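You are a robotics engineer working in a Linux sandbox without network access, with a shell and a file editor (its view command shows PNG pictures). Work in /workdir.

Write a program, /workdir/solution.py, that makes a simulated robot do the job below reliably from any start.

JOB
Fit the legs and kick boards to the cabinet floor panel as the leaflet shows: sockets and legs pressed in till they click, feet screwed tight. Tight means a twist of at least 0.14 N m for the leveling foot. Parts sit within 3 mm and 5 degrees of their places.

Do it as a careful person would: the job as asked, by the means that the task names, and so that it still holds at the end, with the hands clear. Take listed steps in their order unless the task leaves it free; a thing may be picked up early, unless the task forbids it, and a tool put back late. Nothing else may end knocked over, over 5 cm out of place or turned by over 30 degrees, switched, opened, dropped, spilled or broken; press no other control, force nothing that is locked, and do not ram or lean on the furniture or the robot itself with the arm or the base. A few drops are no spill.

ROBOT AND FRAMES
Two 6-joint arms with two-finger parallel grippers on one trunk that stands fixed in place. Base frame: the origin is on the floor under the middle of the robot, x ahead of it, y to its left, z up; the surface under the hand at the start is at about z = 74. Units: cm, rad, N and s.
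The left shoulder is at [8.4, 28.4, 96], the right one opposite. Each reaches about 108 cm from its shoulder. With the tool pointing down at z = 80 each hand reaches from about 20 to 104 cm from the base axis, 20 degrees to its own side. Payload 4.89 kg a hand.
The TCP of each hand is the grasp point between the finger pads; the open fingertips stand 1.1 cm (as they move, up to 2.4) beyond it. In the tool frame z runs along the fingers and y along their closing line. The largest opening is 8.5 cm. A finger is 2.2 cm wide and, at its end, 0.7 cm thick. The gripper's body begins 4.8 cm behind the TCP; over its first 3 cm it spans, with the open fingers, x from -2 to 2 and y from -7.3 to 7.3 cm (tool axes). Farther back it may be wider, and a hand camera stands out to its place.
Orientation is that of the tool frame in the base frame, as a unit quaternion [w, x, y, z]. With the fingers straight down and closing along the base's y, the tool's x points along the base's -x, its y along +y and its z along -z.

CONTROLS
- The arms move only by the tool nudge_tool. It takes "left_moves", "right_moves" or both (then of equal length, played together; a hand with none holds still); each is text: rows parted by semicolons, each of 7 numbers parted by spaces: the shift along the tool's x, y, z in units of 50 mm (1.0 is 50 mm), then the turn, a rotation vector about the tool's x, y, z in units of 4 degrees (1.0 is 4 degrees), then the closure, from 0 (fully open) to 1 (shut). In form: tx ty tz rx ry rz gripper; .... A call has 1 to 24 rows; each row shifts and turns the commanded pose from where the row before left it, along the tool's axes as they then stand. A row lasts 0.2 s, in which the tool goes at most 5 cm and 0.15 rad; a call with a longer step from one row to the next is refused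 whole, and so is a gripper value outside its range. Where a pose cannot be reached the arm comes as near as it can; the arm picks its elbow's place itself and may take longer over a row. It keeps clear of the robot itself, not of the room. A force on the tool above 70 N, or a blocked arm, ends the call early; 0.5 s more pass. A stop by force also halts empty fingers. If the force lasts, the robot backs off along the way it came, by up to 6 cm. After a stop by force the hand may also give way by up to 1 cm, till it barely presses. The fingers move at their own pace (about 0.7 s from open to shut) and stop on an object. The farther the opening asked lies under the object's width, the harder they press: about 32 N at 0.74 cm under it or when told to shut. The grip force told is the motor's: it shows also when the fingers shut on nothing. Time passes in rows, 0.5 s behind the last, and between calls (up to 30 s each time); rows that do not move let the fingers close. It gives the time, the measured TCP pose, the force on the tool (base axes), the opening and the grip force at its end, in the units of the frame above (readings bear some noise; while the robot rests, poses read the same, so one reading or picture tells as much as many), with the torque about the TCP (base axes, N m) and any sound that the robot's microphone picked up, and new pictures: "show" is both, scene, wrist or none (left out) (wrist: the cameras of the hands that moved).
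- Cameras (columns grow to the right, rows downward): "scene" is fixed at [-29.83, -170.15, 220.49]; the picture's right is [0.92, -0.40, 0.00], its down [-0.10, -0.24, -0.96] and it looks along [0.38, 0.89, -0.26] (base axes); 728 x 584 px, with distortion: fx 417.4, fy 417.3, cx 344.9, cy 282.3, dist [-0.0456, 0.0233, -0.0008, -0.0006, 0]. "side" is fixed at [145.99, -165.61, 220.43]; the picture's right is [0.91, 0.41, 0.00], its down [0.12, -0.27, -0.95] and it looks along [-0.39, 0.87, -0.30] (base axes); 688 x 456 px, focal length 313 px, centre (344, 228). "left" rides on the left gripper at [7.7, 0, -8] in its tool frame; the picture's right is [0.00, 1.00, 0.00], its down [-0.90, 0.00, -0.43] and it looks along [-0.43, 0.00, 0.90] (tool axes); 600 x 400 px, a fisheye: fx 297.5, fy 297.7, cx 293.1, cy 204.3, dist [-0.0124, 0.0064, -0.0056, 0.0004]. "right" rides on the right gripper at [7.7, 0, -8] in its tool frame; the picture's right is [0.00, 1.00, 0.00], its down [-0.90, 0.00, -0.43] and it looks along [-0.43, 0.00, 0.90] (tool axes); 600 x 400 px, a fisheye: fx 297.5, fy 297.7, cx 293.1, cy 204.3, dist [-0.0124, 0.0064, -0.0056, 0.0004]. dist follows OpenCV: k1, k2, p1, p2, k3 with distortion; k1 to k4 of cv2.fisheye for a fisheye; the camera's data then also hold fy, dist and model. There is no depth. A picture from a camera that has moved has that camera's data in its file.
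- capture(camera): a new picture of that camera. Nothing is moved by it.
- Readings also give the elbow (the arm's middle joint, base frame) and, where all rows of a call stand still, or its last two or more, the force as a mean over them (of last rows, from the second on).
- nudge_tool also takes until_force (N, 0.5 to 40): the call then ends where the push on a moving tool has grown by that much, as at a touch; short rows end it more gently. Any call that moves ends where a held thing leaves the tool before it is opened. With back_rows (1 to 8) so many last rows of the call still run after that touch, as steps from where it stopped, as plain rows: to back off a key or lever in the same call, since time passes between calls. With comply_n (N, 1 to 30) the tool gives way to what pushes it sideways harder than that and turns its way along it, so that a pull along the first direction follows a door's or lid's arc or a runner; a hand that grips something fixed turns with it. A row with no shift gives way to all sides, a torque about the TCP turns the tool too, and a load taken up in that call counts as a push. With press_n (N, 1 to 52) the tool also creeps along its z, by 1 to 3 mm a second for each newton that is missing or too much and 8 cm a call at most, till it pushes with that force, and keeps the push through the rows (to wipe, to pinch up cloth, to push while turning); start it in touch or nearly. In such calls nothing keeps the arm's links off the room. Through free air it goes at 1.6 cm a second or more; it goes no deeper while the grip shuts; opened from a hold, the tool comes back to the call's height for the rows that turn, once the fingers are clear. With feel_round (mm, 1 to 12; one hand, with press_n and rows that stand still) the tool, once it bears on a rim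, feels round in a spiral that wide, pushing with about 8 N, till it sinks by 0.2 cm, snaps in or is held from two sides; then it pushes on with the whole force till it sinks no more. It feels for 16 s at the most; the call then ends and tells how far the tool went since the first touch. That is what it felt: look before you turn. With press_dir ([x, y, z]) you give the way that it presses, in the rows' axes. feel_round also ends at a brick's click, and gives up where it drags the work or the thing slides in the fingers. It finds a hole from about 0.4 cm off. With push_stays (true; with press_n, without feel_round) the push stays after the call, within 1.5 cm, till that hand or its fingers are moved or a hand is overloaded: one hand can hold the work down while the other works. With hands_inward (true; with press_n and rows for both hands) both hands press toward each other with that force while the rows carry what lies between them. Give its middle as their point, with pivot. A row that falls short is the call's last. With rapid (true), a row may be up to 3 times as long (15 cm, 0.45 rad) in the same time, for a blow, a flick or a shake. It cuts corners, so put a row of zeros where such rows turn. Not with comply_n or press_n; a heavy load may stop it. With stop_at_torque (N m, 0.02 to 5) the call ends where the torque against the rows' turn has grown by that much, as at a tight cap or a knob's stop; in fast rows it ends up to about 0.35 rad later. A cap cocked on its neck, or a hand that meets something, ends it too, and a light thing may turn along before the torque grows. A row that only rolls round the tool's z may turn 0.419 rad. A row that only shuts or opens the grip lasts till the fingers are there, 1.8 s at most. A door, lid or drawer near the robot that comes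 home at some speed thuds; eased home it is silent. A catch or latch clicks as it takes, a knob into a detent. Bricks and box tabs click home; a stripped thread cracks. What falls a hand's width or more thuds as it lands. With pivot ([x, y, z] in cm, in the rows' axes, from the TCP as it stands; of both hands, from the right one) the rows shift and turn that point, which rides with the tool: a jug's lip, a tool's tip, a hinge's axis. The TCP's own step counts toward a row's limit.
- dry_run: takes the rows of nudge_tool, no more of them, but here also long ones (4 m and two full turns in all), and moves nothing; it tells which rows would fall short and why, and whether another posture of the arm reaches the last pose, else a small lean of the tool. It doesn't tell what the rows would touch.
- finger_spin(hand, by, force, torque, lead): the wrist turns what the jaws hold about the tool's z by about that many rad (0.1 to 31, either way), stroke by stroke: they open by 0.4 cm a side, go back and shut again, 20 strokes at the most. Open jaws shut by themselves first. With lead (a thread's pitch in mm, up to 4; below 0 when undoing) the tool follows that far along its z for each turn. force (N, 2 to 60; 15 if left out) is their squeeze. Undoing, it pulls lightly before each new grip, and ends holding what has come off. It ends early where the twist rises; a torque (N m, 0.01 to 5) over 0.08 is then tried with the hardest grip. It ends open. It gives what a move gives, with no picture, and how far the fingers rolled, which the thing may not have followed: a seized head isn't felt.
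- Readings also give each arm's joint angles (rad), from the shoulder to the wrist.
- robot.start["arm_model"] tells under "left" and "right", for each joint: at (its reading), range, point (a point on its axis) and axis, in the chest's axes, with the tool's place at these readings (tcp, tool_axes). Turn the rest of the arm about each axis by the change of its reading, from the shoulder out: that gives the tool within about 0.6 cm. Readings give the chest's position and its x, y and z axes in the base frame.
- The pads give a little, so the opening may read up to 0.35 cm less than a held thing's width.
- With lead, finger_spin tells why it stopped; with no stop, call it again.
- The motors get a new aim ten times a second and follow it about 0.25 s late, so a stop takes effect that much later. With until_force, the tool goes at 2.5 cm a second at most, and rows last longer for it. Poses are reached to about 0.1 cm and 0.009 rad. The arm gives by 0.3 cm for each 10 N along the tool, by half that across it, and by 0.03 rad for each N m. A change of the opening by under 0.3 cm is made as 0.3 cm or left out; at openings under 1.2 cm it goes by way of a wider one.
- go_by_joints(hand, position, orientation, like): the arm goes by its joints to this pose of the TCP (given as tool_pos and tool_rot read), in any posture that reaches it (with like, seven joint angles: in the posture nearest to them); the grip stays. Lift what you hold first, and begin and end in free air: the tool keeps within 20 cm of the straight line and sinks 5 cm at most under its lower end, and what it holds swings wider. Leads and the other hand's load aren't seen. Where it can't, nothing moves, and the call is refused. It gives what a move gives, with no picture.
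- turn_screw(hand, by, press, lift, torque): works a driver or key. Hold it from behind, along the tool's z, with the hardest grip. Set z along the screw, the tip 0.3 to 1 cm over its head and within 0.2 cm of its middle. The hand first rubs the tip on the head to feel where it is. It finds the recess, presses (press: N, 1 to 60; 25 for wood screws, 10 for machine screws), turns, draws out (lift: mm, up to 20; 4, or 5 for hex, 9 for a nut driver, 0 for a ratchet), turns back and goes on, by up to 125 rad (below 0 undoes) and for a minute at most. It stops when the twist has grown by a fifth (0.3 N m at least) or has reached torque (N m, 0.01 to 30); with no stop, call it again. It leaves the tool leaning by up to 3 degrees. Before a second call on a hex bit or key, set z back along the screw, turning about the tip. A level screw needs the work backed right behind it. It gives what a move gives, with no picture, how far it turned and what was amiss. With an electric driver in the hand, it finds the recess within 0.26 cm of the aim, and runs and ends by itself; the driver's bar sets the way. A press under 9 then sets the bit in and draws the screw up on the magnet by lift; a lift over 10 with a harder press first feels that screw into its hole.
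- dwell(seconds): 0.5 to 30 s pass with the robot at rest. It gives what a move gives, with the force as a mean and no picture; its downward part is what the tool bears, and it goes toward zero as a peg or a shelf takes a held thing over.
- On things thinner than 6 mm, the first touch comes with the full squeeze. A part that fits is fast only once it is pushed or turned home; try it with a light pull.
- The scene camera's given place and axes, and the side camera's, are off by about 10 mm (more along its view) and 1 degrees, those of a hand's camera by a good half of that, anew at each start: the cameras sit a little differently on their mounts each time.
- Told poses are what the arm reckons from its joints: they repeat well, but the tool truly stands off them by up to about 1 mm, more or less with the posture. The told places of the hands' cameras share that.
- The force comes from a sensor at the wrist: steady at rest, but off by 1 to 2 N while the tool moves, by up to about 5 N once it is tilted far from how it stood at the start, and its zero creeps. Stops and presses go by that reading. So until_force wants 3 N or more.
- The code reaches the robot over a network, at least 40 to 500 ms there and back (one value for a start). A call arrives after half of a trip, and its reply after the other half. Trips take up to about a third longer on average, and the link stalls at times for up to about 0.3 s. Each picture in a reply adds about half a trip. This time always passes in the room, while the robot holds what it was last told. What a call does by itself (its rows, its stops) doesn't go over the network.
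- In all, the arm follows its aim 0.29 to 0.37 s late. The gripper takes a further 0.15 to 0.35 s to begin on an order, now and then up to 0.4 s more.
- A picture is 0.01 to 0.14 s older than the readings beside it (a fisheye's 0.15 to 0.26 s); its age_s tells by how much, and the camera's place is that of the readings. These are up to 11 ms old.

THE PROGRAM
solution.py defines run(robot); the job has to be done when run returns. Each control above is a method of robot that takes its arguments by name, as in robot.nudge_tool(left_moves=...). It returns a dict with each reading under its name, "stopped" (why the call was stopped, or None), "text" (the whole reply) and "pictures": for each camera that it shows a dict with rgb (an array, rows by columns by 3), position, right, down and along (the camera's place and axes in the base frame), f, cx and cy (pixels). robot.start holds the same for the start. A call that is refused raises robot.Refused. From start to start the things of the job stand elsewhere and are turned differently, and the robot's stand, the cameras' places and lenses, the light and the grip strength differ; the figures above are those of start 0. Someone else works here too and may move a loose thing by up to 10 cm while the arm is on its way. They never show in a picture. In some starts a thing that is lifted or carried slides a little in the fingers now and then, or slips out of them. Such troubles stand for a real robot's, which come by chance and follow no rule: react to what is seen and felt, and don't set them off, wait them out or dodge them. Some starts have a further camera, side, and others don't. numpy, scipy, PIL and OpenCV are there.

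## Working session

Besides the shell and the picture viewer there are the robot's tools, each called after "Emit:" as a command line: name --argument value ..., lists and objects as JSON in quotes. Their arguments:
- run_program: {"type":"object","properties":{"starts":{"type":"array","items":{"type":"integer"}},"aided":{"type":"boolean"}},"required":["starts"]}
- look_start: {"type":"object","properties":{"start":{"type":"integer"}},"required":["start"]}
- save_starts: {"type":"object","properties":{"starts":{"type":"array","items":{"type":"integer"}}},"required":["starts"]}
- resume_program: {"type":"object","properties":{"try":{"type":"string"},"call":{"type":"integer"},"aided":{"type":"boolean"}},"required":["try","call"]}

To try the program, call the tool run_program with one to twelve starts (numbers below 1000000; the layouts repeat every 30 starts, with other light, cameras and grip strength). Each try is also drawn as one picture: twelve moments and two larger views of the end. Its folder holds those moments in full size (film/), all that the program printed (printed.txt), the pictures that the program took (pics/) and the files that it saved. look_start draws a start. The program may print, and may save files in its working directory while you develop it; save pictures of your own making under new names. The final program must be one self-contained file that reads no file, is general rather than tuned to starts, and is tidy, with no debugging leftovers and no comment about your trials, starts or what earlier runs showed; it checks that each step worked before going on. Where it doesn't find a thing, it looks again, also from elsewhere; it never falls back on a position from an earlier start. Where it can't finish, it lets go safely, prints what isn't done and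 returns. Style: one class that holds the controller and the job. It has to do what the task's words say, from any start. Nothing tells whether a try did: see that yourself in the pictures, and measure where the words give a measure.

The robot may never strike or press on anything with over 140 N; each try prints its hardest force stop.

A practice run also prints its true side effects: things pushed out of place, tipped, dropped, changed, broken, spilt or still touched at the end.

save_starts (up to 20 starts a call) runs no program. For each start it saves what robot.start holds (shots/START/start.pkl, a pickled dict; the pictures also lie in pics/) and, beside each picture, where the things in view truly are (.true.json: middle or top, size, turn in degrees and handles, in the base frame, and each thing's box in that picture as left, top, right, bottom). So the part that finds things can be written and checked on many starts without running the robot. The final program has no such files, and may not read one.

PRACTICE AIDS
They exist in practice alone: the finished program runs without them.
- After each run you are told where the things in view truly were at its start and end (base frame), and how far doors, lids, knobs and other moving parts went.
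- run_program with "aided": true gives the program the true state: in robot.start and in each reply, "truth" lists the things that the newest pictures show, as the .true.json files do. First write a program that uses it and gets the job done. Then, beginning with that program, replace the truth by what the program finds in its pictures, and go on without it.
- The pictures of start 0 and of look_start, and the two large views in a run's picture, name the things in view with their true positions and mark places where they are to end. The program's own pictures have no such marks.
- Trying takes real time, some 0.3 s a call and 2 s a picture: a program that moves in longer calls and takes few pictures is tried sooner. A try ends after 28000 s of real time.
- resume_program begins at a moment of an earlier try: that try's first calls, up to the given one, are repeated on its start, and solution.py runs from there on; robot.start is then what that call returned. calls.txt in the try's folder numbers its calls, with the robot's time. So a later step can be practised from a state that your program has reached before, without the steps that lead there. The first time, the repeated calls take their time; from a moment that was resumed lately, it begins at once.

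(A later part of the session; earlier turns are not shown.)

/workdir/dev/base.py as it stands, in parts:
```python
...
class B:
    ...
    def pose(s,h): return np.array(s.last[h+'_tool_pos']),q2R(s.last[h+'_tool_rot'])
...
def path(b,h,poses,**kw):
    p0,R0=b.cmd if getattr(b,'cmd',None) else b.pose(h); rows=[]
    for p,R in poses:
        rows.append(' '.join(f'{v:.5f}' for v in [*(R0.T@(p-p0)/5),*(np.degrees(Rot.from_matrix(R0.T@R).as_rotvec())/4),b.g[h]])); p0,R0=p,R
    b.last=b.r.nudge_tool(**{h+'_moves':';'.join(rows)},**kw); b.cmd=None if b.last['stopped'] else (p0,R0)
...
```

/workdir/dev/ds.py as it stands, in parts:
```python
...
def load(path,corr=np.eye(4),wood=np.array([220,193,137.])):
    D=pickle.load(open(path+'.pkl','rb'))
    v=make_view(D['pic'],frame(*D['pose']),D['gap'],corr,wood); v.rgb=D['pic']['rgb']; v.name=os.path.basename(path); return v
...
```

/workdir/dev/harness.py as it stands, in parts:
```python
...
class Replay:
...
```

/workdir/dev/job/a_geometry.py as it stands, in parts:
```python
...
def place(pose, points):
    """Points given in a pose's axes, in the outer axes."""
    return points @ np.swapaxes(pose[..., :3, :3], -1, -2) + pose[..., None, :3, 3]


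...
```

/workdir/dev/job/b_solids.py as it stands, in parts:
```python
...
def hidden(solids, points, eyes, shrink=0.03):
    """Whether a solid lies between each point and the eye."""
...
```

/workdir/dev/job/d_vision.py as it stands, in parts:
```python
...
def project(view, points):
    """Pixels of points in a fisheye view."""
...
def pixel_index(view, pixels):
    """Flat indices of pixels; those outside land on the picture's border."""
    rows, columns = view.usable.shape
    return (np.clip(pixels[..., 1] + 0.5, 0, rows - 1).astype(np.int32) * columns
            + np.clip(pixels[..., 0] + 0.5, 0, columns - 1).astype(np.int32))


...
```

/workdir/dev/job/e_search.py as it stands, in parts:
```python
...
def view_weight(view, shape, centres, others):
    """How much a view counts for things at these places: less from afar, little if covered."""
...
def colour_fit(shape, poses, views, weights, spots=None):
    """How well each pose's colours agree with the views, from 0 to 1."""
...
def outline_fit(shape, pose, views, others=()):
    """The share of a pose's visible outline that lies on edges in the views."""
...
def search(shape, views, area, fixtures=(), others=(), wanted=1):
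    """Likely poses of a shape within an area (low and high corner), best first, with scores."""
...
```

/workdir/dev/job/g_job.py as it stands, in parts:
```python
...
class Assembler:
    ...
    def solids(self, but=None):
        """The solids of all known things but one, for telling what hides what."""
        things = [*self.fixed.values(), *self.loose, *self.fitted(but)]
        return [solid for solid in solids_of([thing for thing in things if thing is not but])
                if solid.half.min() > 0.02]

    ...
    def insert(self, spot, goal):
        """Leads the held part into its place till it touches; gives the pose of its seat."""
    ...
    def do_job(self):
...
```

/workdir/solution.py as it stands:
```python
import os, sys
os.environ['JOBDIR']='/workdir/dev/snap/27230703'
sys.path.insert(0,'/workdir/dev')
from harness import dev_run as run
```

```bash
cd /workdir && rm -f dev/BREAK; sed -n '/^\[ 159 /,/^\[ 241 /p' runs/015_start31/log.txt | cut -c1-200; echo; sed -n '/^\[ 294 /,/^\[ 346 /p' runs/015_start31/log.txt | cut -c1-200; echo;  sed -n '/^\[ 368 /,/^\[ 412 /p' runs/015_start41/log.txt | cut -c1-200
```

```text
[ 159  405.6    70] secure True
[ 159  405.6    70] ===== leg [-8.5 -9.5]
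[ 159  405.6    70] plan right leg [ 61.01 -24.31  75.64] tilt 90.0 az 58.1 cost 4.9 final True open 5.2 lean 40->50 cam [-11.99  -0.     0.51] tcp [-0.91  0.    1.27] goal [ 70.21 -18.23  80.5 ] (0.2
[ 165  420.6    73] inspect leg [ 61.01 -24.33  75.73] tilt 91.0 az 57.9 0.7 moved [0.1  1.06] | truth d [ 0.01 -0.03  0.13] yaw -122.0 tilt 90
[ 165  420.6    73] plan right leg [ 61.01 -24.33  75.73] tilt 91.0 az 57.9 cost 5.0 final True open 5.2 lean 41->50 cam [-11.99  -0.     0.51] tcp [-0.91  0.    1.27] goal [ 70.21 -18.23  80.5 ] (0.1
[ 170  433.6    73] take [ 60.96 -24.28  75.72] tilt 89.9 az 58.3 moved [0.08 1.24] score [0.79] gap 3.2 34.4 F [-0.4  1.3  0.4] | truth d [0.06 0.02 0.12] yaw -64.0 tilt 90
[ 174  441.6    73]   held d [-0.05  0.02  0.  ] [-0.25  1.33  0.1 ] score 0.61 0.61 | truth d [-0.06 -0.06  0.11] yaw -119.0 tilt 0
[ 174  441.6    73]   panel d [ 0.05 -0.01  0.05] [-0.02  0.04 -0.19] score 0.65 | truth d [0.08 0.06 0.08] yaw -90.0 tilt 0
[ 180  451.8    73]   sink 0.98 5 stop r p [ 69.69 -19.23  83.78] F [1.1 0.1 0.1] T [-0.27  0.2   0.18] gap 3.2 in row 10 (right hand): force; 's line, as far along as the to
[ 181  453.2    73]   sink 0.50 5 stop r p [ 69.7  -19.21  83.8 ] F [ 1.  -0.2  0.2] T [-0.2   0.19  0.2 ] gap 3.2 in row 4 (right hand): force; 's line, as far along as the too
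[ 182  454.6    73] enter False 1.02 lined [-0.03 -0.04  0.03] [ 0.09  0.03 -0.09]
[ 184  456.5    74]   held d [-0.01  0.03  0.05] [ 0.17  0.44 -0.1 ] score 0.64 0.64 | truth d [-0.05 -0.02  0.09] yaw -119.0 tilt 1
[ 184  456.5    74]   panel d [-0.02 -0.01 -0.  ] [-0.03  0.04 -0.  ] score 0.65 | truth d [0.06 0.05 0.08] yaw -90.0 tilt 0
[ 190  466.8    74]   sink 0.97 5 stop r p [ 69.64 -19.25  83.76] F [ 1.1 -0.2  0.7] T [-0.33  0.24  0.19] gap 3.2 in row 10 (right hand): force; 's line, as far along as the to
[ 191  468.2    74]   sink 0.45 5 stop r p [ 69.65 -19.24  83.77] F [1.1 0.  0.7] T [-0.28  0.21  0.19] gap 3.2 in row 5 (right hand): force; 's line, as far along as the too
[ 192  469.6    74] enter False 0.96 lined [-0.    0.05  0.02] [-0.02 -0.24 -0.04]
[ 194  471.5    74]   held d [-0.   -0.02 -0.02] [ 0.28  0.66 -0.16] score 0.58 0.58 | truth d [-0.    0.    0.08] yaw -119.0 tilt 2
[ 194  471.5    74]   panel d [ 0.01  0.   -0.01] [-0.02  0.03 -0.01] score 0.66 | truth d [0.07 0.05 0.07] yaw -90.0 tilt 0
[ 200  481.6    74]   sink 0.99 5 stop r p [ 69.75 -19.22  83.85] F [ 1.3 -0.1  0.2] T [-0.24  0.2   0.21] gap 3.2 in row 10 (right hand): force; 's line, as far along as the to
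[ 201  483.1    74]   sink 0.56 5 stop r p [ 69.75 -19.21  83.85] F [ 1.3 -0.4  0.6] T [-0.22  0.19  0.21] gap 3.2 in row 5 (right hand): force; 's line, as far along as the too
[ 202  484.5    74] enter False 1.00 lined [ 0.04 -0.04  0.04] [0.07 0.08 0.07]
[ 206  491.3    74]   sink 0.99 5 stop r p [ 69.61 -19.25  83.75] F [1.3 0.  0.5] T [-0.28  0.09  0.11] gap 3.2 in row 11 (right hand): force; 's line, as far along as the to
[ 207  492.9    74]   sink 0.46 5 stop r p [ 69.62 -19.24  83.76] F [ 1.3 -0.3  0.8] T [-0.26  0.13  0.16] gap 3.2 in row 5 (right hand): force; 's line, as far along as the too
[ 208  494.3    74] enter False 0.99 lined [-0.04 -0.01  0.04] [0.01 0.17 0.09]
[ 212  500.8    74]   sink 0.97 5 stop r p [ 69.63 -19.24  83.77] F [0.6 0.1 0.1] T [-0.31  0.14  0.13] gap 3.2 in row 10 (right hand): force; 's line, as far along as the to
[ 213  502.4    74]   sink 0.48 5 stop r p [ 69.64 -19.23  83.78] F [0.6 0.1 0.3] T [-0.27  0.13  0.13] gap 3.2 in row 5 (right hand): force; 's line, as far along as the too
[ 214  503.7    74] enter False 1.05 lined [-0.09 -0.07  0.02] [0.07 0.08 0.07]
[ 216  507.8    74]   sink 0.91 5 stop r p [ 69.68 -19.33  83.67] F [ 1.1 -0.2  0.1] T [-0.25  0.23  0.24] gap 3.2 in row 11 (right hand): force; 's line, as far along as the to
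[ 217  509.2    75]   sink 0.38 5 stop r p [ 69.69 -19.3   83.7 ] F [1.4 0.  0.8] T [-0.27  0.22  0.24] gap 3.2 in row 4 (right hand): force; 's line, as far along as the too
[ 218  510.5    75] enter False 1.03 lined [ 0.   -0.01 -0.04] [0.07 0.08 0.07]
[ 224  521.6    77]   panel d [ 0.   -0.02 -0.04] [0.02 0.02 0.2 ] score 0.72 | truth d [0.07 0.04 0.04] yaw -90.0 tilt 0
[ 227  531.4    78]   held d [0.01 0.03 0.05] [ 0.03 -0.33 -0.04] score 0.64 0.64 | truth d [-0.01  0.04  0.11] yaw -119.0 tilt 2
[ 227  531.4    78]   panel d [-0.02  0.03  0.04] [-0.04  0.   -0.22] score 0.64 | truth d [0.05 0.06 0.07] yaw -90.0 tilt 0
[ 231  538.6    78]   sink 0.89 5 stop r p [ 69.78 -19.14  83.97] F [0.9 0.9 1.2] T [-0.26  0.13  0.13] gap 3.2 in row 9 (right hand): force; 's line, as far along as the too
[ 232  540.2    78]   sink 0.63 5 stop r p [ 69.77 -19.16  83.96] F [1.1 0.9 1.2] T [-0.25  0.12  0.14] gap 3.2 in row 5 (right hand): force; 's line, as far along as the too
[ 233  541.5    78] enter False 0.97 lined [ 0.02  0.01 -0.06] [-0.17 -0.08  0.39]
[ 237  549.2    78]   sink 0.93 5 free r p [ 69.66 -19.29  83.25] F [-0.4 -1.8  1. ] T [-0.34  0.24  0.17] gap 3.2 
[ 237  549.2    78] enter True -0.65 lined [ 0.04  0.03 -0.02] [-0.15 -0.12  0.09]
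[ 239  555.7    78]   sound heard: snap
[ 239  555.7    78]   sink 1.65 28 free r p [ 69.72 -19.22  81.83] F [-3.5 -2.9 21. ] T [-0.27  0.32  0.25] gap 3.2 
[ 239  555.7    78]   release at -0.06
[ 241  560.4    78] secure True

[ 294  676.2    85] take [ 89.63 -31.79  79.27] tilt 0.1 az -114.2 moved [0.07 0.96] score [0.6] gap 3.04 34.5 F [0.2 0.6 0.3] | truth d [ 0.13  0.01 -0.03] yaw 156.0 tilt 0
[ 298  685.2    85]   held d [-0.09  0.03  0.15] [ 0.06  0.69 -0.  ] score 0.53 0.54 | truth d [-0.05  0.25 -0.21] yaw -90.0 tilt 0
[ 298  685.2    85]   panel d [-0.04 -0.06  0.02] [ 0.03 -0.04 -0.02] score 0.56 | truth d [0.03 0.04 0.02] yaw -90.0 tilt 0
[ 298  685.2    86]   boards offset [ 0.06 -0.02 -0.  ]
[ 304  695.5    86]   sink 0.91 4 stop r p [ 67.21 -22.18  92.  ] F [1.  0.5 1.1] T [-0.1   0.09  0.01] gap 3.04 in row 9 (right hand): force; 's line, as far along as the too
[ 305  697.0    86]   sink 0.39 4 stop r p [ 67.21 -22.18  92.  ] F [0.9 0.4 1.4] T [-0.07  0.06  0.01] gap 3.04 in row 4 (right hand): force; 's line, as far along as the too
[ 306  698.3    86] enter False 0.96 lined [ 0.03  0.01 -0.04] [-0.19 -0.28  0.05]
[ 309  701.4    86]   held d [-0.01 -0.   -0.02] [-0.08  0.2  -0.03] score 0.55 0.55 | truth d [ 0.    0.23 -0.22] yaw -90.0 tilt 1
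[ 309  701.4    86]   panel d [0.01 0.01 0.02] [ 0.02 -0.02  0.02] score 0.56 | truth d [0.05 0.05 0.04] yaw -90.0 tilt 0
[ 309  701.4    86]   boards offset [-0.01 -0.   -0.  ]
[ 315  711.9    86]   sink 0.94 4 stop r p [ 67.11 -22.31  91.98] F [0.8 0.9 1. ] T [-0.14  0.05  0.02] gap 3.04 in row 11 (right hand): force; 's line, as far along as the to
[ 316  713.4    86]   sink 0.38 4 stop r p [ 67.11 -22.31  91.98] F [1.  1.  1.2] T [-0.15  0.06  0.01] gap 3.04 in row 4 (right hand): force; 's line, as far along as the too
[ 317  714.7    86] enter False 1.04 lined [-0.04 -0.07 -0.01] [-0.17  0.07  0.31]
[ 320  717.8    86]   held d [ 0.01 -0.02  0.01] [ 0.12  0.07 -0.09] score 0.56 0.56 | truth d [-0.03  0.25 -0.14] yaw -90.0 tilt 1
[ 320  717.8    87]   panel d [-0.   -0.01  0.01] [ 0.03 -0.03 -0.03] score 0.56 | truth d [0.04 0.04 0.05] yaw -90.0 tilt 0
[ 320  717.8    87]   boards offset [0.03 0.01 0.  ]
[ 326  728.0    87]   sink 0.97 4 stop r p [ 67.32 -22.19  92.01] F [1.  0.2 0.9] T [-0.06  0.12  0.02] gap 3.04 in row 9 (right hand): force; 's line, as far along as the too
[ 327  729.5    87]   sink 0.40 4 stop r p [ 67.32 -22.19  92.01] F [0.9 0.4 1.7] T [-0.09  0.09  0.02] gap 3.04 in row 5 (right hand): force; 's line, as far along as the too
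[ 328  730.9    87] enter False 0.98 lined [0.05 0.06 0.02] [-0.18  0.06 -0.05]
[ 332  738.8    87]   sink 0.96 4 free r p [ 67.08 -22.19  91.45] F [0.7 0.  1.2] T [-0.02  0.08  0.02] gap 3.04 
[ 332  738.8    87] enter True -0.71 lined [0.06 0.05 0.01] [-0.26 -0.02 -0.13]
[ 333  742.3    87]   sink 2.85 5 free r p [ 67.06 -22.13  88.38] F [0.8 0.1 0.3] T [-0.04  0.1   0.02] gap 3.04 
[ 334  744.6    87]   sink 0.38 5 free r p [ 67.08 -22.13  87.87] F [0.8 0.2 0. ] T [-0.05  0.1   0.01] gap 3.04 
[ 334  744.6    87]   release at 3.87
[ 336  748.9    87] secure False
[ 338  753.1    87]   panel d [ 0.03  0.   -0.04] [-0.04 -0.01  0.01] score 0.60 | truth d [0.07 0.05 0.01] yaw -90.0 tilt 0
[ 338  753.1    88]   part connector 0.09693207763801581 [0.61 0.5  0.4  0.27 0.35 0.33 0.29 0.28 0.23 0.24 0.21 0.2  0.13 0.15] [0.11 0.02 0.1 ] tilt 0.4 az -0.2
[ 339  756.8    88]   row err [0.01 0.36] r p [ 65.98 -22.36  89.6 ] F [0.5 0.7 0.6] T [-0.11  0.    0.  ] gap 8.51 
[ 340  758.7    88]   row err [0.01 0.36] r p [ 65.98 -22.36  89.6 ] F [0.5 0.9 0.5] T [-0.13  0.01  0.01] gap 0.0 
[ 341  762.2    88]   row STOP err [0.33 0.16] r p [ 65.98 -22.34  86.53] F [0.1 0.7 1.3] T [-0.13 -0.03  0.  ] gap 0.0 in row 14 (right hand): force; 's line, as far along as the to
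[ 342  764.2    88]   sink 0.33 12 stop r p [ 66.   -22.33  86.54] F [-0.4  0.5  2.1] T [-0.08 -0.07  0.01] gap 0.0 in row 7 (right hand): force; 's line, as far along as the too
[ 343  767.1    88]   sink 0.34 20 stop r p [ 66.01 -22.34  86.54] F [-0.1  0.6  1.6] T [-0.09 -0.04  0.  ] gap 0.0 in row 11 (right hand): force; 's line, as far along as the to
[ 344  768.8    88]   row err [0.08 0.  ] r p [ 66.04 -22.36  91.47] F [-0.3  0.8  0.2] T [-0.12 -0.1   0.  ] gap 0.0 
[ 345  771.6    88]   row err [0.07 0.25] r p [ 65.11 -22.09  95.37] F [ 1.2  0.  -0.5] T [-0.03  0.17  0.04] gap 8.51 
[ 346  771.6    89]   part connector 0.14447773001145947 [0.69 0.57 0.38 0.32 0.39 0.35 0.28 0.28 0.27 0.24 0.21 0.17 0.17 0.23] [ 0.09 -0.01  0.14] tilt 0.6 az -0.0

[ 368 1060.5   279] take [ 93.13 -33.72  79.32] tilt 0.4 az 124.3 moved [0.02 0.88] score [0.64] gap 3.04 29.1 F [-0.2 -0.4 -0.1] | truth d [0.1  0.04 0.02] yaw 34.0 tilt 0
[ 373 1071.7   279]   held d [-0.05 -0.08  0.1 ] [-0.34  0.15 -0.31] score 0.57 0.56 | truth d [-0.    0.18 -0.1 ] yaw -174.0 tilt 0
[ 373 1071.7   280]   panel d [ 0.    0.05 -0.1 ] [-0.04  0.05 -0.05] score 0.61 | truth d [-0.02  0.06 -0.02] yaw -173.0 tilt 0
[ 373 1071.7   280]   boards offset [0.05 0.   0.  ]
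[ 379 1083.5   280]   sink 0.97 4 stop r p [64.42  3.75 92.01] F [-0.1 -0.5  0.9] T [ 0.07 -0.05 -0.01] gap 3.04 in row 11 (right hand): force; 's line, as far along as the to
[ 380 1085.3   280]   sink 0.53 4 stop r p [64.42  3.75 92.01] F [ 0.  -0.5  0.8] T [ 0.07 -0.04  0.  ] gap 3.04 in row 5 (right hand): force; 's line, as far along as the too
[ 381 1086.8   280] enter False 0.98 lined [ 0.06 -0.01  0.02] [-0.17  0.09  0.17]
[ 383 1088.9   280]   held d [-0.01 -0.02 -0.05] [-0.14  0.07 -0.13] score 0.60 0.60 | truth d [ 0.06  0.15 -0.05] yaw -174.0 tilt 0
[ 383 1088.9   281]   panel d [ 0.03  0.01 -0.03] [-0.03  0.02  0.  ] score 0.62 | truth d [ 0.01  0.06 -0.05] yaw -173.0 tilt 0
[ 383 1088.9   281]   boards offset [-0.02  0.   -0.  ]
[ 389 1100.3   281]   sink 0.99 4 stop r p [64.2   3.73 92.01] F [-0.1  0.3  1. ] T [-0.05 -0.03 -0.02] gap 3.04 in row 9 (right hand): force; 's line, as far along as the too
[ 390 1102.2   281]   sink 0.60 4 stop r p [64.2   3.73 92.  ] F [0.  0.2 1.5] T [-0.05 -0.03 -0.02] gap 3.04 in row 6 (right hand): force; 's line, as far along as the too
[ 391 1103.7   281] enter False 1.00 lined [-0.09 -0.02  0.04] [-0.38 -0.14  0.29]
[ 393 1105.8   281]   held d [0.03 0.02 0.02] [ 0.07 -0.06 -0.06] score 0.58 0.58 | truth d [ 0.05  0.11 -0.13] yaw -174.0 tilt 0
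[ 393 1105.8   281]   panel d [ 0.01  0.   -0.02] [-0.02  0.03  0.01] score 0.63 | truth d [ 0.02  0.07 -0.07] yaw -173.0 tilt 0
[ 393 1105.8   281]   boards offset [-0.01  0.   -0.  ]
[ 399 1117.3   281]   sink 0.95 4 stop r p [64.54  3.79 92.  ] F [ 0.1 -0.5  0.7] T [ 0.05  0.   -0.01] gap 3.04 in row 9 (right hand): force; 's line, as far along as the too
[ 400 1119.0   281]   sink 0.59 4 stop r p [64.53  3.79 92.  ] F [ 0.1 -0.4  0.8] T [ 0.05 -0.03 -0.01] gap 3.04 in row 5 (right hand): force; 's line, as far along as the too
[ 401 1120.5   281] enter False 0.96 lined [-0.    0.01  0.  ] [-0.07  0.18 -0.14]
[ 405 1129.0   281]   sink 0.94 4 free r p [64.26  3.82 91.22] F [-0.4 -0.1 -0.3] T [ 0.03 -0.08  0.  ] gap 3.04 
[ 405 1129.0   281] enter True -0.74 lined [-0.01  0.01 -0.01] [-0.15  0.1  -0.14]
[ 406 1132.7   281]   sink 2.82 5 free r p [64.3   3.83 88.21] F [-0.4 -0.6 -0.6] T [ 0.1  -0.09 -0.02] gap 3.04 
[ 407 1135.2   281]   sink 0.41 5 free r p [64.31  3.83 87.69] F [-0.1  0.   0.2] T [ 0.01 -0.06  0.  ] gap 3.04 
[ 407 1135.2   281]   release at 3.89
[ 409 1139.4   281] secure False
[ 411 1143.8   282]   panel d [ 0.01 -0.05 -0.03] [ 0.04  0.01 -0.02] score 0.58 | truth d [ 0.03  0.02 -0.1 ] yaw -173.0 tilt 0
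[ 411 1143.8   283]   part connector 0.14453524658421202 [0.5  0.47 0.42 0.33 0.26 0.31 0.29 0.28 0.27 0.25 0.19 0.2  0.15 0.22] [-0.13 -0.02  0.14] tilt 1.1 az -0.5
[ 412 1147.7   283]   row err [0.13 0.29] r p [63.14  3.75 89.64] F [-0.1 -0.1  0.4] T [ 0.01 -0.05 -0.01] gap 8.51 
```

```bash
cd /workdir && sed -n '/^\[ 696 /,$p' runs/015_start31/log.txt | grep -v tighten | cut -c1-180; cat dev/t18.py; ls runs/015_start41/ov | head -30
```

```text
[ 696 1492.9    97] inspect foot [58.57 31.83 76.44] tilt 92.4 az 176.4 0.54 moved [0.13 2.41] | truth d [-0.03  0.03  0.04] yaw -95.0 tilt 93
[ 696 1492.9    97] plan right foot [58.57 31.83 76.44] tilt 92.4 az 176.4 cost 5.1 final True open 6.8 lean 52->40 cam [-11.8   -0.     3.19] tcp [-0.76 -0.    2.01] goal [70.6   
[ 703 1514.8    98] take [58.56 31.73 76.44] tilt 93.1 az 176.2 moved [0.09 0.69] score [0.58] gap 4.71 35.1 F [ 2.2 -0.1 -0.6] | truth d [-0.04 -0.07  0.04] yaw -95.0 tilt 93
[ 707 1523.5    98]   held d [-0.07 -0.   -0.  ] [-0.55 -0.53  0.16] score 0.55 0.56 | truth d [-0.02 -0.01  0.12] yaw -123.0 tilt 0
[ 707 1523.5    98]   panel d [-0.36 -0.2   0.12] [-0.19 -0.02 -1.25] score 0.52 | truth d [0.12 0.04 0.17] yaw -91.0 tilt 0
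[ 713 1534.4    98]   sink 0.87 5 stop r p [71.    0.72 88.3 ] F [-1.2  1.5  0.2] T [-0.28 -0.16  0.01] gap 4.71 in row 13 (right hand): force; 's line, as far along as the to
[ 713 1534.4    98] enter True -0.36 lined [ 0.    0.1  -0.08] [-0.16 -0.12 -0.  ]
[ 714 1535.9    98]   sink 0.60 4 stop r p [70.96  0.73 88.03] F [-1.   1.6  0.4] T [-0.26 -0.15 -0.01] gap 4.71 in row 4 (right hand): force; 's line, as far along as the too
[ 715 1538.4    98]   row STOP err [  1.34 172.61] r p [70.4   0.61 87.98] F [ 2.2  0.4 -0.2] T [-0.18  0.13  0.1 ] gap 4.71 in row 9 (right hand): the torque grew by the amount as
[ 735 1565.1    98]   stroke 7.5 sank 0.13 r p [69.86  1.01 87.9 ] F [ 1.6  4.4 -0.9] T [-0.1   0.25  0.16] gap 4.71 
[ 740 1577.9    98]   row STOP err [  1.16 179.53] r p [70.38  0.68 87.9 ] F [1.6 0.7 1.2] T [-0.16  0.1   0.06] gap 4.81 in row 11 (right hand): the torque grew by the amount aske
[ 760 1604.5    99]   stroke 7.5 sank 0.16 r p [70.05  0.94 87.83] F [ 4.3 -1.9  0.1] T [-0.07  0.25  0.18] gap 4.81 
[ 765 1616.9    99]   row STOP err [  1.14 175.68] r p [70.29  0.66 87.76] F [1.5 0.5 0.3] T [-0.16  0.01  0.02] gap 4.81 in row 12 (right hand): the torque grew by the amount aske
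[ 785 1644.5    99]   stroke 7.5 sank 0.19 r p [69.92  0.97 87.69] F [ 3.9 -2.7 -0.9] T [0.01 0.26 0.19] gap 4.81 
[ 790 1657.6    99]   row STOP err [  1.22 168.32] r p [70.49  0.61 87.6 ] F [3.2 1.7 0.4] T [-0.31  0.09  0.08] gap 4.76 in row 10 (right hand): the torque grew by the amount aske
[ 810 1685.2    99]   stroke 7.5 sank 0.11 r p [70.03  0.84 87.54] F [ 1.8  2.4 -1.6] T [-0.1   0.21  0.22] gap 4.76 
[ 815 1698.5    99]   row STOP err [  1.29 166.23] r p [70.22  0.59 87.47] F [2.3 0.3 0.1] T [-0.12  0.1   0.08] gap 4.71 in row 13 (right hand): the torque grew by the amount aske
[ 835 1725.0    99]   stroke 7.5 sank 0.13 r p [69.82  1.08 87.4 ] F [ 1.6  3.6 -0.1] T [0.16 0.37 0.18] gap 4.71 
[ 840 1738.2    99]   row STOP err [  1.18 164.72] r p [70.31  0.71 87.26] F [1.8 0.4 0.5] T [-0.16  0.12  0.07] gap 4.76 in row 13 (right hand): the torque grew by the amount aske
[ 860 1766.0    99]   stroke 7.5 sank 0.12 r p [69.99  1.16 87.22] F [ 0.1 -0.8 -1.9] T [0.01 0.33 0.14] gap 4.76 
[ 865 1778.8    99]   row STOP err [  0.82 125.06] r p [70.76  1.08 87.21] F [-1.4  1.8  1.8] T [-0.32 -0.23 -0.02] gap 4.76 in row 6 (right hand): the torque grew by the amount as
[ 885 1805.4    99]   stroke 4.0 sank 0.08 r p [70.46  0.94 87.15] F [0.2 3.9 1.5] T [-0.24  0.12  0.13] gap 4.76 
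[ 890 1816.6    99]   row STOP err [  0.7  130.85] r p [70.68  1.08 87.09] F [1.1 3.  1.3] T [-0.28 -0.15  0.  ] gap 4.71 in row 9 (right hand): the torque grew by the amount asked
[ 910 1843.2    99]   stroke 4.0 sank 0.10 r p [70.45  1.02 87.02] F [-2.6  5.9  2.1] T [-0.12  0.2   0.1 ] gap 4.71 
[ 915 1855.5    99]   row STOP err [  0.66 134.99] r p [70.69  1.03 86.94] F [-0.1  2.6  0.9] T [-0.27 -0.21 -0.06] gap 4.71 in row 11 (right hand): the torque grew by the amount a
[ 934 1880.9    99]   stroke 4.0 sank 0.10 r p [70.39  0.92 86.87] F [2.1 2.9 1.8] T [-0.05  0.4   0.79] gap 4.71 
[ 938 1886.7    99] screwed True
[ 938 1886.7    99] secure True
[ 939 1890.8    99] DONE 15
# replay a run with its snapshot and print the tones at the paint spots of what `agreement` was asked about in close-ups
import os,sys,re
d=sys.argv[1]; os.environ['JOBDIR']=re.search(r"JOBDIR'\]='(.*)'",open(d+'/solution.py').read()).group(1)
sys.path.insert(0,'/workdir/dev'); import harness as H; from harness import *
class T(Assembler):
    def look(s): s.lv=super().look(); return s.lv
    def take(s,plan):
        try: return super().take(plan)
        finally:
            t=plan.thing; pts=place(t.pose,t.shape.paints[0][1]); print(t.shape.name,s.hand,f'{outline_fit(t.shape,t.pose,[s.lv]):.2f}',*s.lv.tone[pixel_index(s.lv,project(s.lv,pts))][:3])
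T(Replay(d)).do_job()
0041_inspect.jpg
0045_inspect.jpg
0050_take.jpg
0055_aim.jpg
0069_take.jpg
0074_aim.jpg
0088_take.jpg
0091_aim.jpg
0105_take.jpg
0108_aim.jpg
0123_inspect.jpg
0128_take.jpg
0132_aim.jpg
0147_inspect.jpg
0152_take.jpg
0164_aim.jpg
0177_aim.jpg
0191_inspect.jpg
0196_inspect.jpg
0201_take.jpg
0205_aim.jpg
0219_inspect.jpg
0223_take.jpg
0232_aim.jpg
0247_inspect.jpg
0251_take.jpg
0260_aim.jpg
0275_inspect.jpg
0280_take.jpg
0283_aim.jpg
```

```bash
cd /workdir && cat > dev/t19.py <<'E'
# replay a run with its snapshot; print tones / fits of all things after each survey and inspect
import os,sys,re
d=sys.argv[1]; os.environ['JOBDIR']=re.search(r"JOBDIR'\]='(.*)'",open(d+'/solution.py').read()).group(1)
sys.path.insert(0,'/workdir/dev'); import harness as H; from harness import *
N=int(sys.argv[2])
class T(Assembler):
    vs=[]
    def look(s): s.vs.append(super().look()); return s.vs[-1]
    def show(s,t,views):
        o=s.solids(t)
        w=[view_weight(v,t.shape,t.pose[None,:3,3],o) for v in views]
        print(t.shape.name,f'outline {outline_fit(t.shape,t.pose,views,o):.2f} colour {colour_fit(t.shape,t.pose[None],views,w)[0]:.2f}')
        for v in views:
            pts=place(t.pose,t.shape.paints[0][1]); i=pixel_index(v,project(v,pts))
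            print('   ',v.camera[:3,3],*v.tone[i][v.usable.flat[i]][:6],hidden(o,pts,v.camera[:3,3])*1)
    def inspect(s,t):
        super().inspect(t); s.show(t,s.vs[-2:])
        if s.robot.n>=N: raise SystemExit
    def survey(s,*a,**k):
        super().survey(*a,**k)
        for t in s.loose:
            if t.shape.size>6 and s.hand=='right': s.show(t,s.vs[-5:])
T(Replay(d)).do_job()
E
python3 dev/t19.py runs/015_start41 45 | cut -c1-220; python3 - <<'E'
import pickle,numpy as np
f=open('/workdir/runs/015_start31/calls.pkl','rb')
for i in range(800):
    n,k,r=pickle.load(f)
    if i in (714,715,716,725,735,736,737,738,739,740,760,761,762,763,764): print(i,r['right_contact_force'],r['right_wrist_torque'],r['right_finger_gap'],r['right_tool_rot'])
E
```

```text
side board outline 0.73 colour 0.47
    [ 57.48 -25.66 105.68] [-0.97 -0.03 -0.19] [-0.96 -0.04 -0.17] [-0.49  0.16 -0.79] [0 0 0 0 0 0]
    [ 81.46 -28.71 104.94] [-0.93 -0.05 -0.19] [-0.93 -0.07 -0.15] [-1.15 -0.01 -0.22] [-0.92 -0.01 -0.2 ] [0 0 0 0 0 0]
    [ 71.67 -49.08 105.67] [-0.44  0.04 -0.15] [-0.16 -0.1   0.07] [-0.53  0.08 -0.24] [-0.04 -0.08  0.1 ] [-1.05 -0.01 -0.21] [-0.41 -0.13  0.05] [0 0 0 0 0 0]
    [ 79.61 -64.62 102.11] [-0.29 -0.17  0.11] [-0.27 -0.15  0.12] [-0.29 -0.16  0.1 ] [-0.21 -0.14  0.12] [-0.29 -0.17  0.11] [-0.23 -0.15  0.11] [0 0 0 0 0 0]
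    [ 58.55 -45.94 105.59] [-0.79  0.   -0.17] [-0.09 -0.09  0.08] [-1.52  0.22 -0.86] [-0.4  -0.12  0.04] [-0.79  0.18 -0.54] [-0.12 -0.09  0.07] [0 0 0 0 0 0]
front board outline 0.76 colour 0.45
    [ 57.48 -25.66 105.68] [-0.9   0.01 -0.2 ] [-0.89 -0.   -0.19] [-1.29 -0.01 -0.22] [-1.01  0.01 -0.17] [-0.79 -0.03 -0.13] [0 0 0 0 0 0]
    [ 81.46 -28.71 104.94] [-1.35 -0.02 -0.17] [-1.03 -0.05 -0.13] [0 0 0 0 0 0]
    [ 71.67 -49.08 105.67] [-0.4   0.   -0.05] [-0.1  -0.08  0.08] [-0.28 -0.01 -0.03] [-0.04 -0.07  0.11] [-0.4  -0.05 -0.  ] [-0.14 -0.09  0.07] [0 0 0 0 0 0]
    [ 79.61 -64.62 102.11] [-0.89 -0.03 -0.15] [-0.45 -0.13  0.05] [-0.81 -0.02 -0.14] [-0.37 -0.11  0.04] [-0.83 -0.11 -0.02] [-0.48 -0.16  0.07] [0 0 0 0 0 0]
    [ 58.55 -45.94 105.59] [-0.46 -0.14  0.04] [-0.44 -0.14  0.04] [-0.46 -0.13  0.03] [-0.45 -0.13  0.04] [-0.21 -0.1   0.05] [0 0 0 0 0 0]
side board outline 0.71 colour 0.64
    [ 70.85 -37.65 100.59] [-1.31 -0.11 -0.21] [-0.98 -0.09 -0.15] [-1.41  0.37 -1.74] [-1.31 -0.06 -0.25] [-1.42 -0.01 -0.28] [-0.86 -0.06 -0.15] [0 0 0 0 0 0]
    [ 71.05 -67.82 100.64] [-0.29 -0.17  0.11] [-0.28 -0.17  0.12] [-0.32 -0.16  0.1 ] [-0.32 -0.18  0.1 ] [-0.29 -0.17  0.11] [-0.29 -0.17  0.11] [0 0 0 0 0 0]
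front board outline 0.76 colour 0.27
    [ 69.48 -28.44 101.38] [-1.09 -0.03 -0.21] [-0.98 -0.04 -0.17] [-1.12  0.01 -0.22] [-1.  -0.  -0.2] [-1.06 -0.01 -0.16] [-0.82 -0.04 -0.13] [0 0 0 0 0 0]
    [ 69.57 -59.58 101.37] [-0.78 -0.02 -0.13] [-0.41 -0.13  0.04] [-0.76 -0.01 -0.14] [-0.38 -0.1   0.03] [-0.69 -0.07 -0.06] [-0.41 -0.13  0.06] [0 0 0 0 0 0]
714 [-1.0, 1.6, 0.4] [-0.26, -0.15, -0.01] 4.71 [-0.131, 0.876, -0.349, -0.306]
715 [2.2, 0.4, -0.2] [-0.18, 0.13, 0.1] 4.71 [0.268, -0.584, 0.739, 0.202]
716 [0.4, 0.4, -0.3] [-0.19, 0.07, 0.12] 4.71 [0.272, -0.57, 0.75, 0.197]
725 [1.0, 3.3, 0.3] [-0.15, 0.19, 0.18] 4.71 [0.31, -0.377, 0.863, 0.128]
735 [1.6, 4.4, -0.9] [-0.1, 0.25, 0.16] 4.71 [0.333, -0.142, 0.931, 0.043]
736 [1.8, 0.1, -0.3] [-0.1, 0.25, 0.11] 6.0 [0.333, -0.141, 0.931, 0.043]
737 [2.2, 0.1, 0.2] [-0.1, 0.33, 0.12] 6.0 [0.333, -0.141, 0.931, 0.043]
738 [-1.3, 1.6, 0.1] [-0.28, -0.29, 0.02] 6.0 [-0.068, 0.928, -0.166, -0.327]
739 [-1.5, 1.4, 3.0] [-0.28, -0.3, 0.0] 4.81 [-0.068, 0.928, -0.166, -0.327]
740 [1.6, 0.7, 1.2] [-0.16, 0.1, 0.06] 4.81 [0.255, -0.634, 0.696, 0.22]
760 [4.3, -1.9, 0.1] [-0.07, 0.25, 0.18] 4.81 [0.332, -0.203, 0.919, 0.064]
761 [1.8, -0.3, -0.2] [-0.04, 0.26, 0.18] 6.0 [0.332, -0.203, 0.919, 0.064]
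762 [1.5, -0.1, 0.0] [-0.08, 0.24, 0.15] 6.0 [0.332, -0.203, 0.919, 0.064]
763 [-0.7, 1.9, -0.3] [-0.29, -0.19, 0.08] 6.0 [-0.07, 0.926, -0.165, -0.332]
764 [-1.1, 1.4, 0.1] [-0.26, -0.26, 0.02] 4.81 [-0.069, 0.926, -0.165, -0.333]
```

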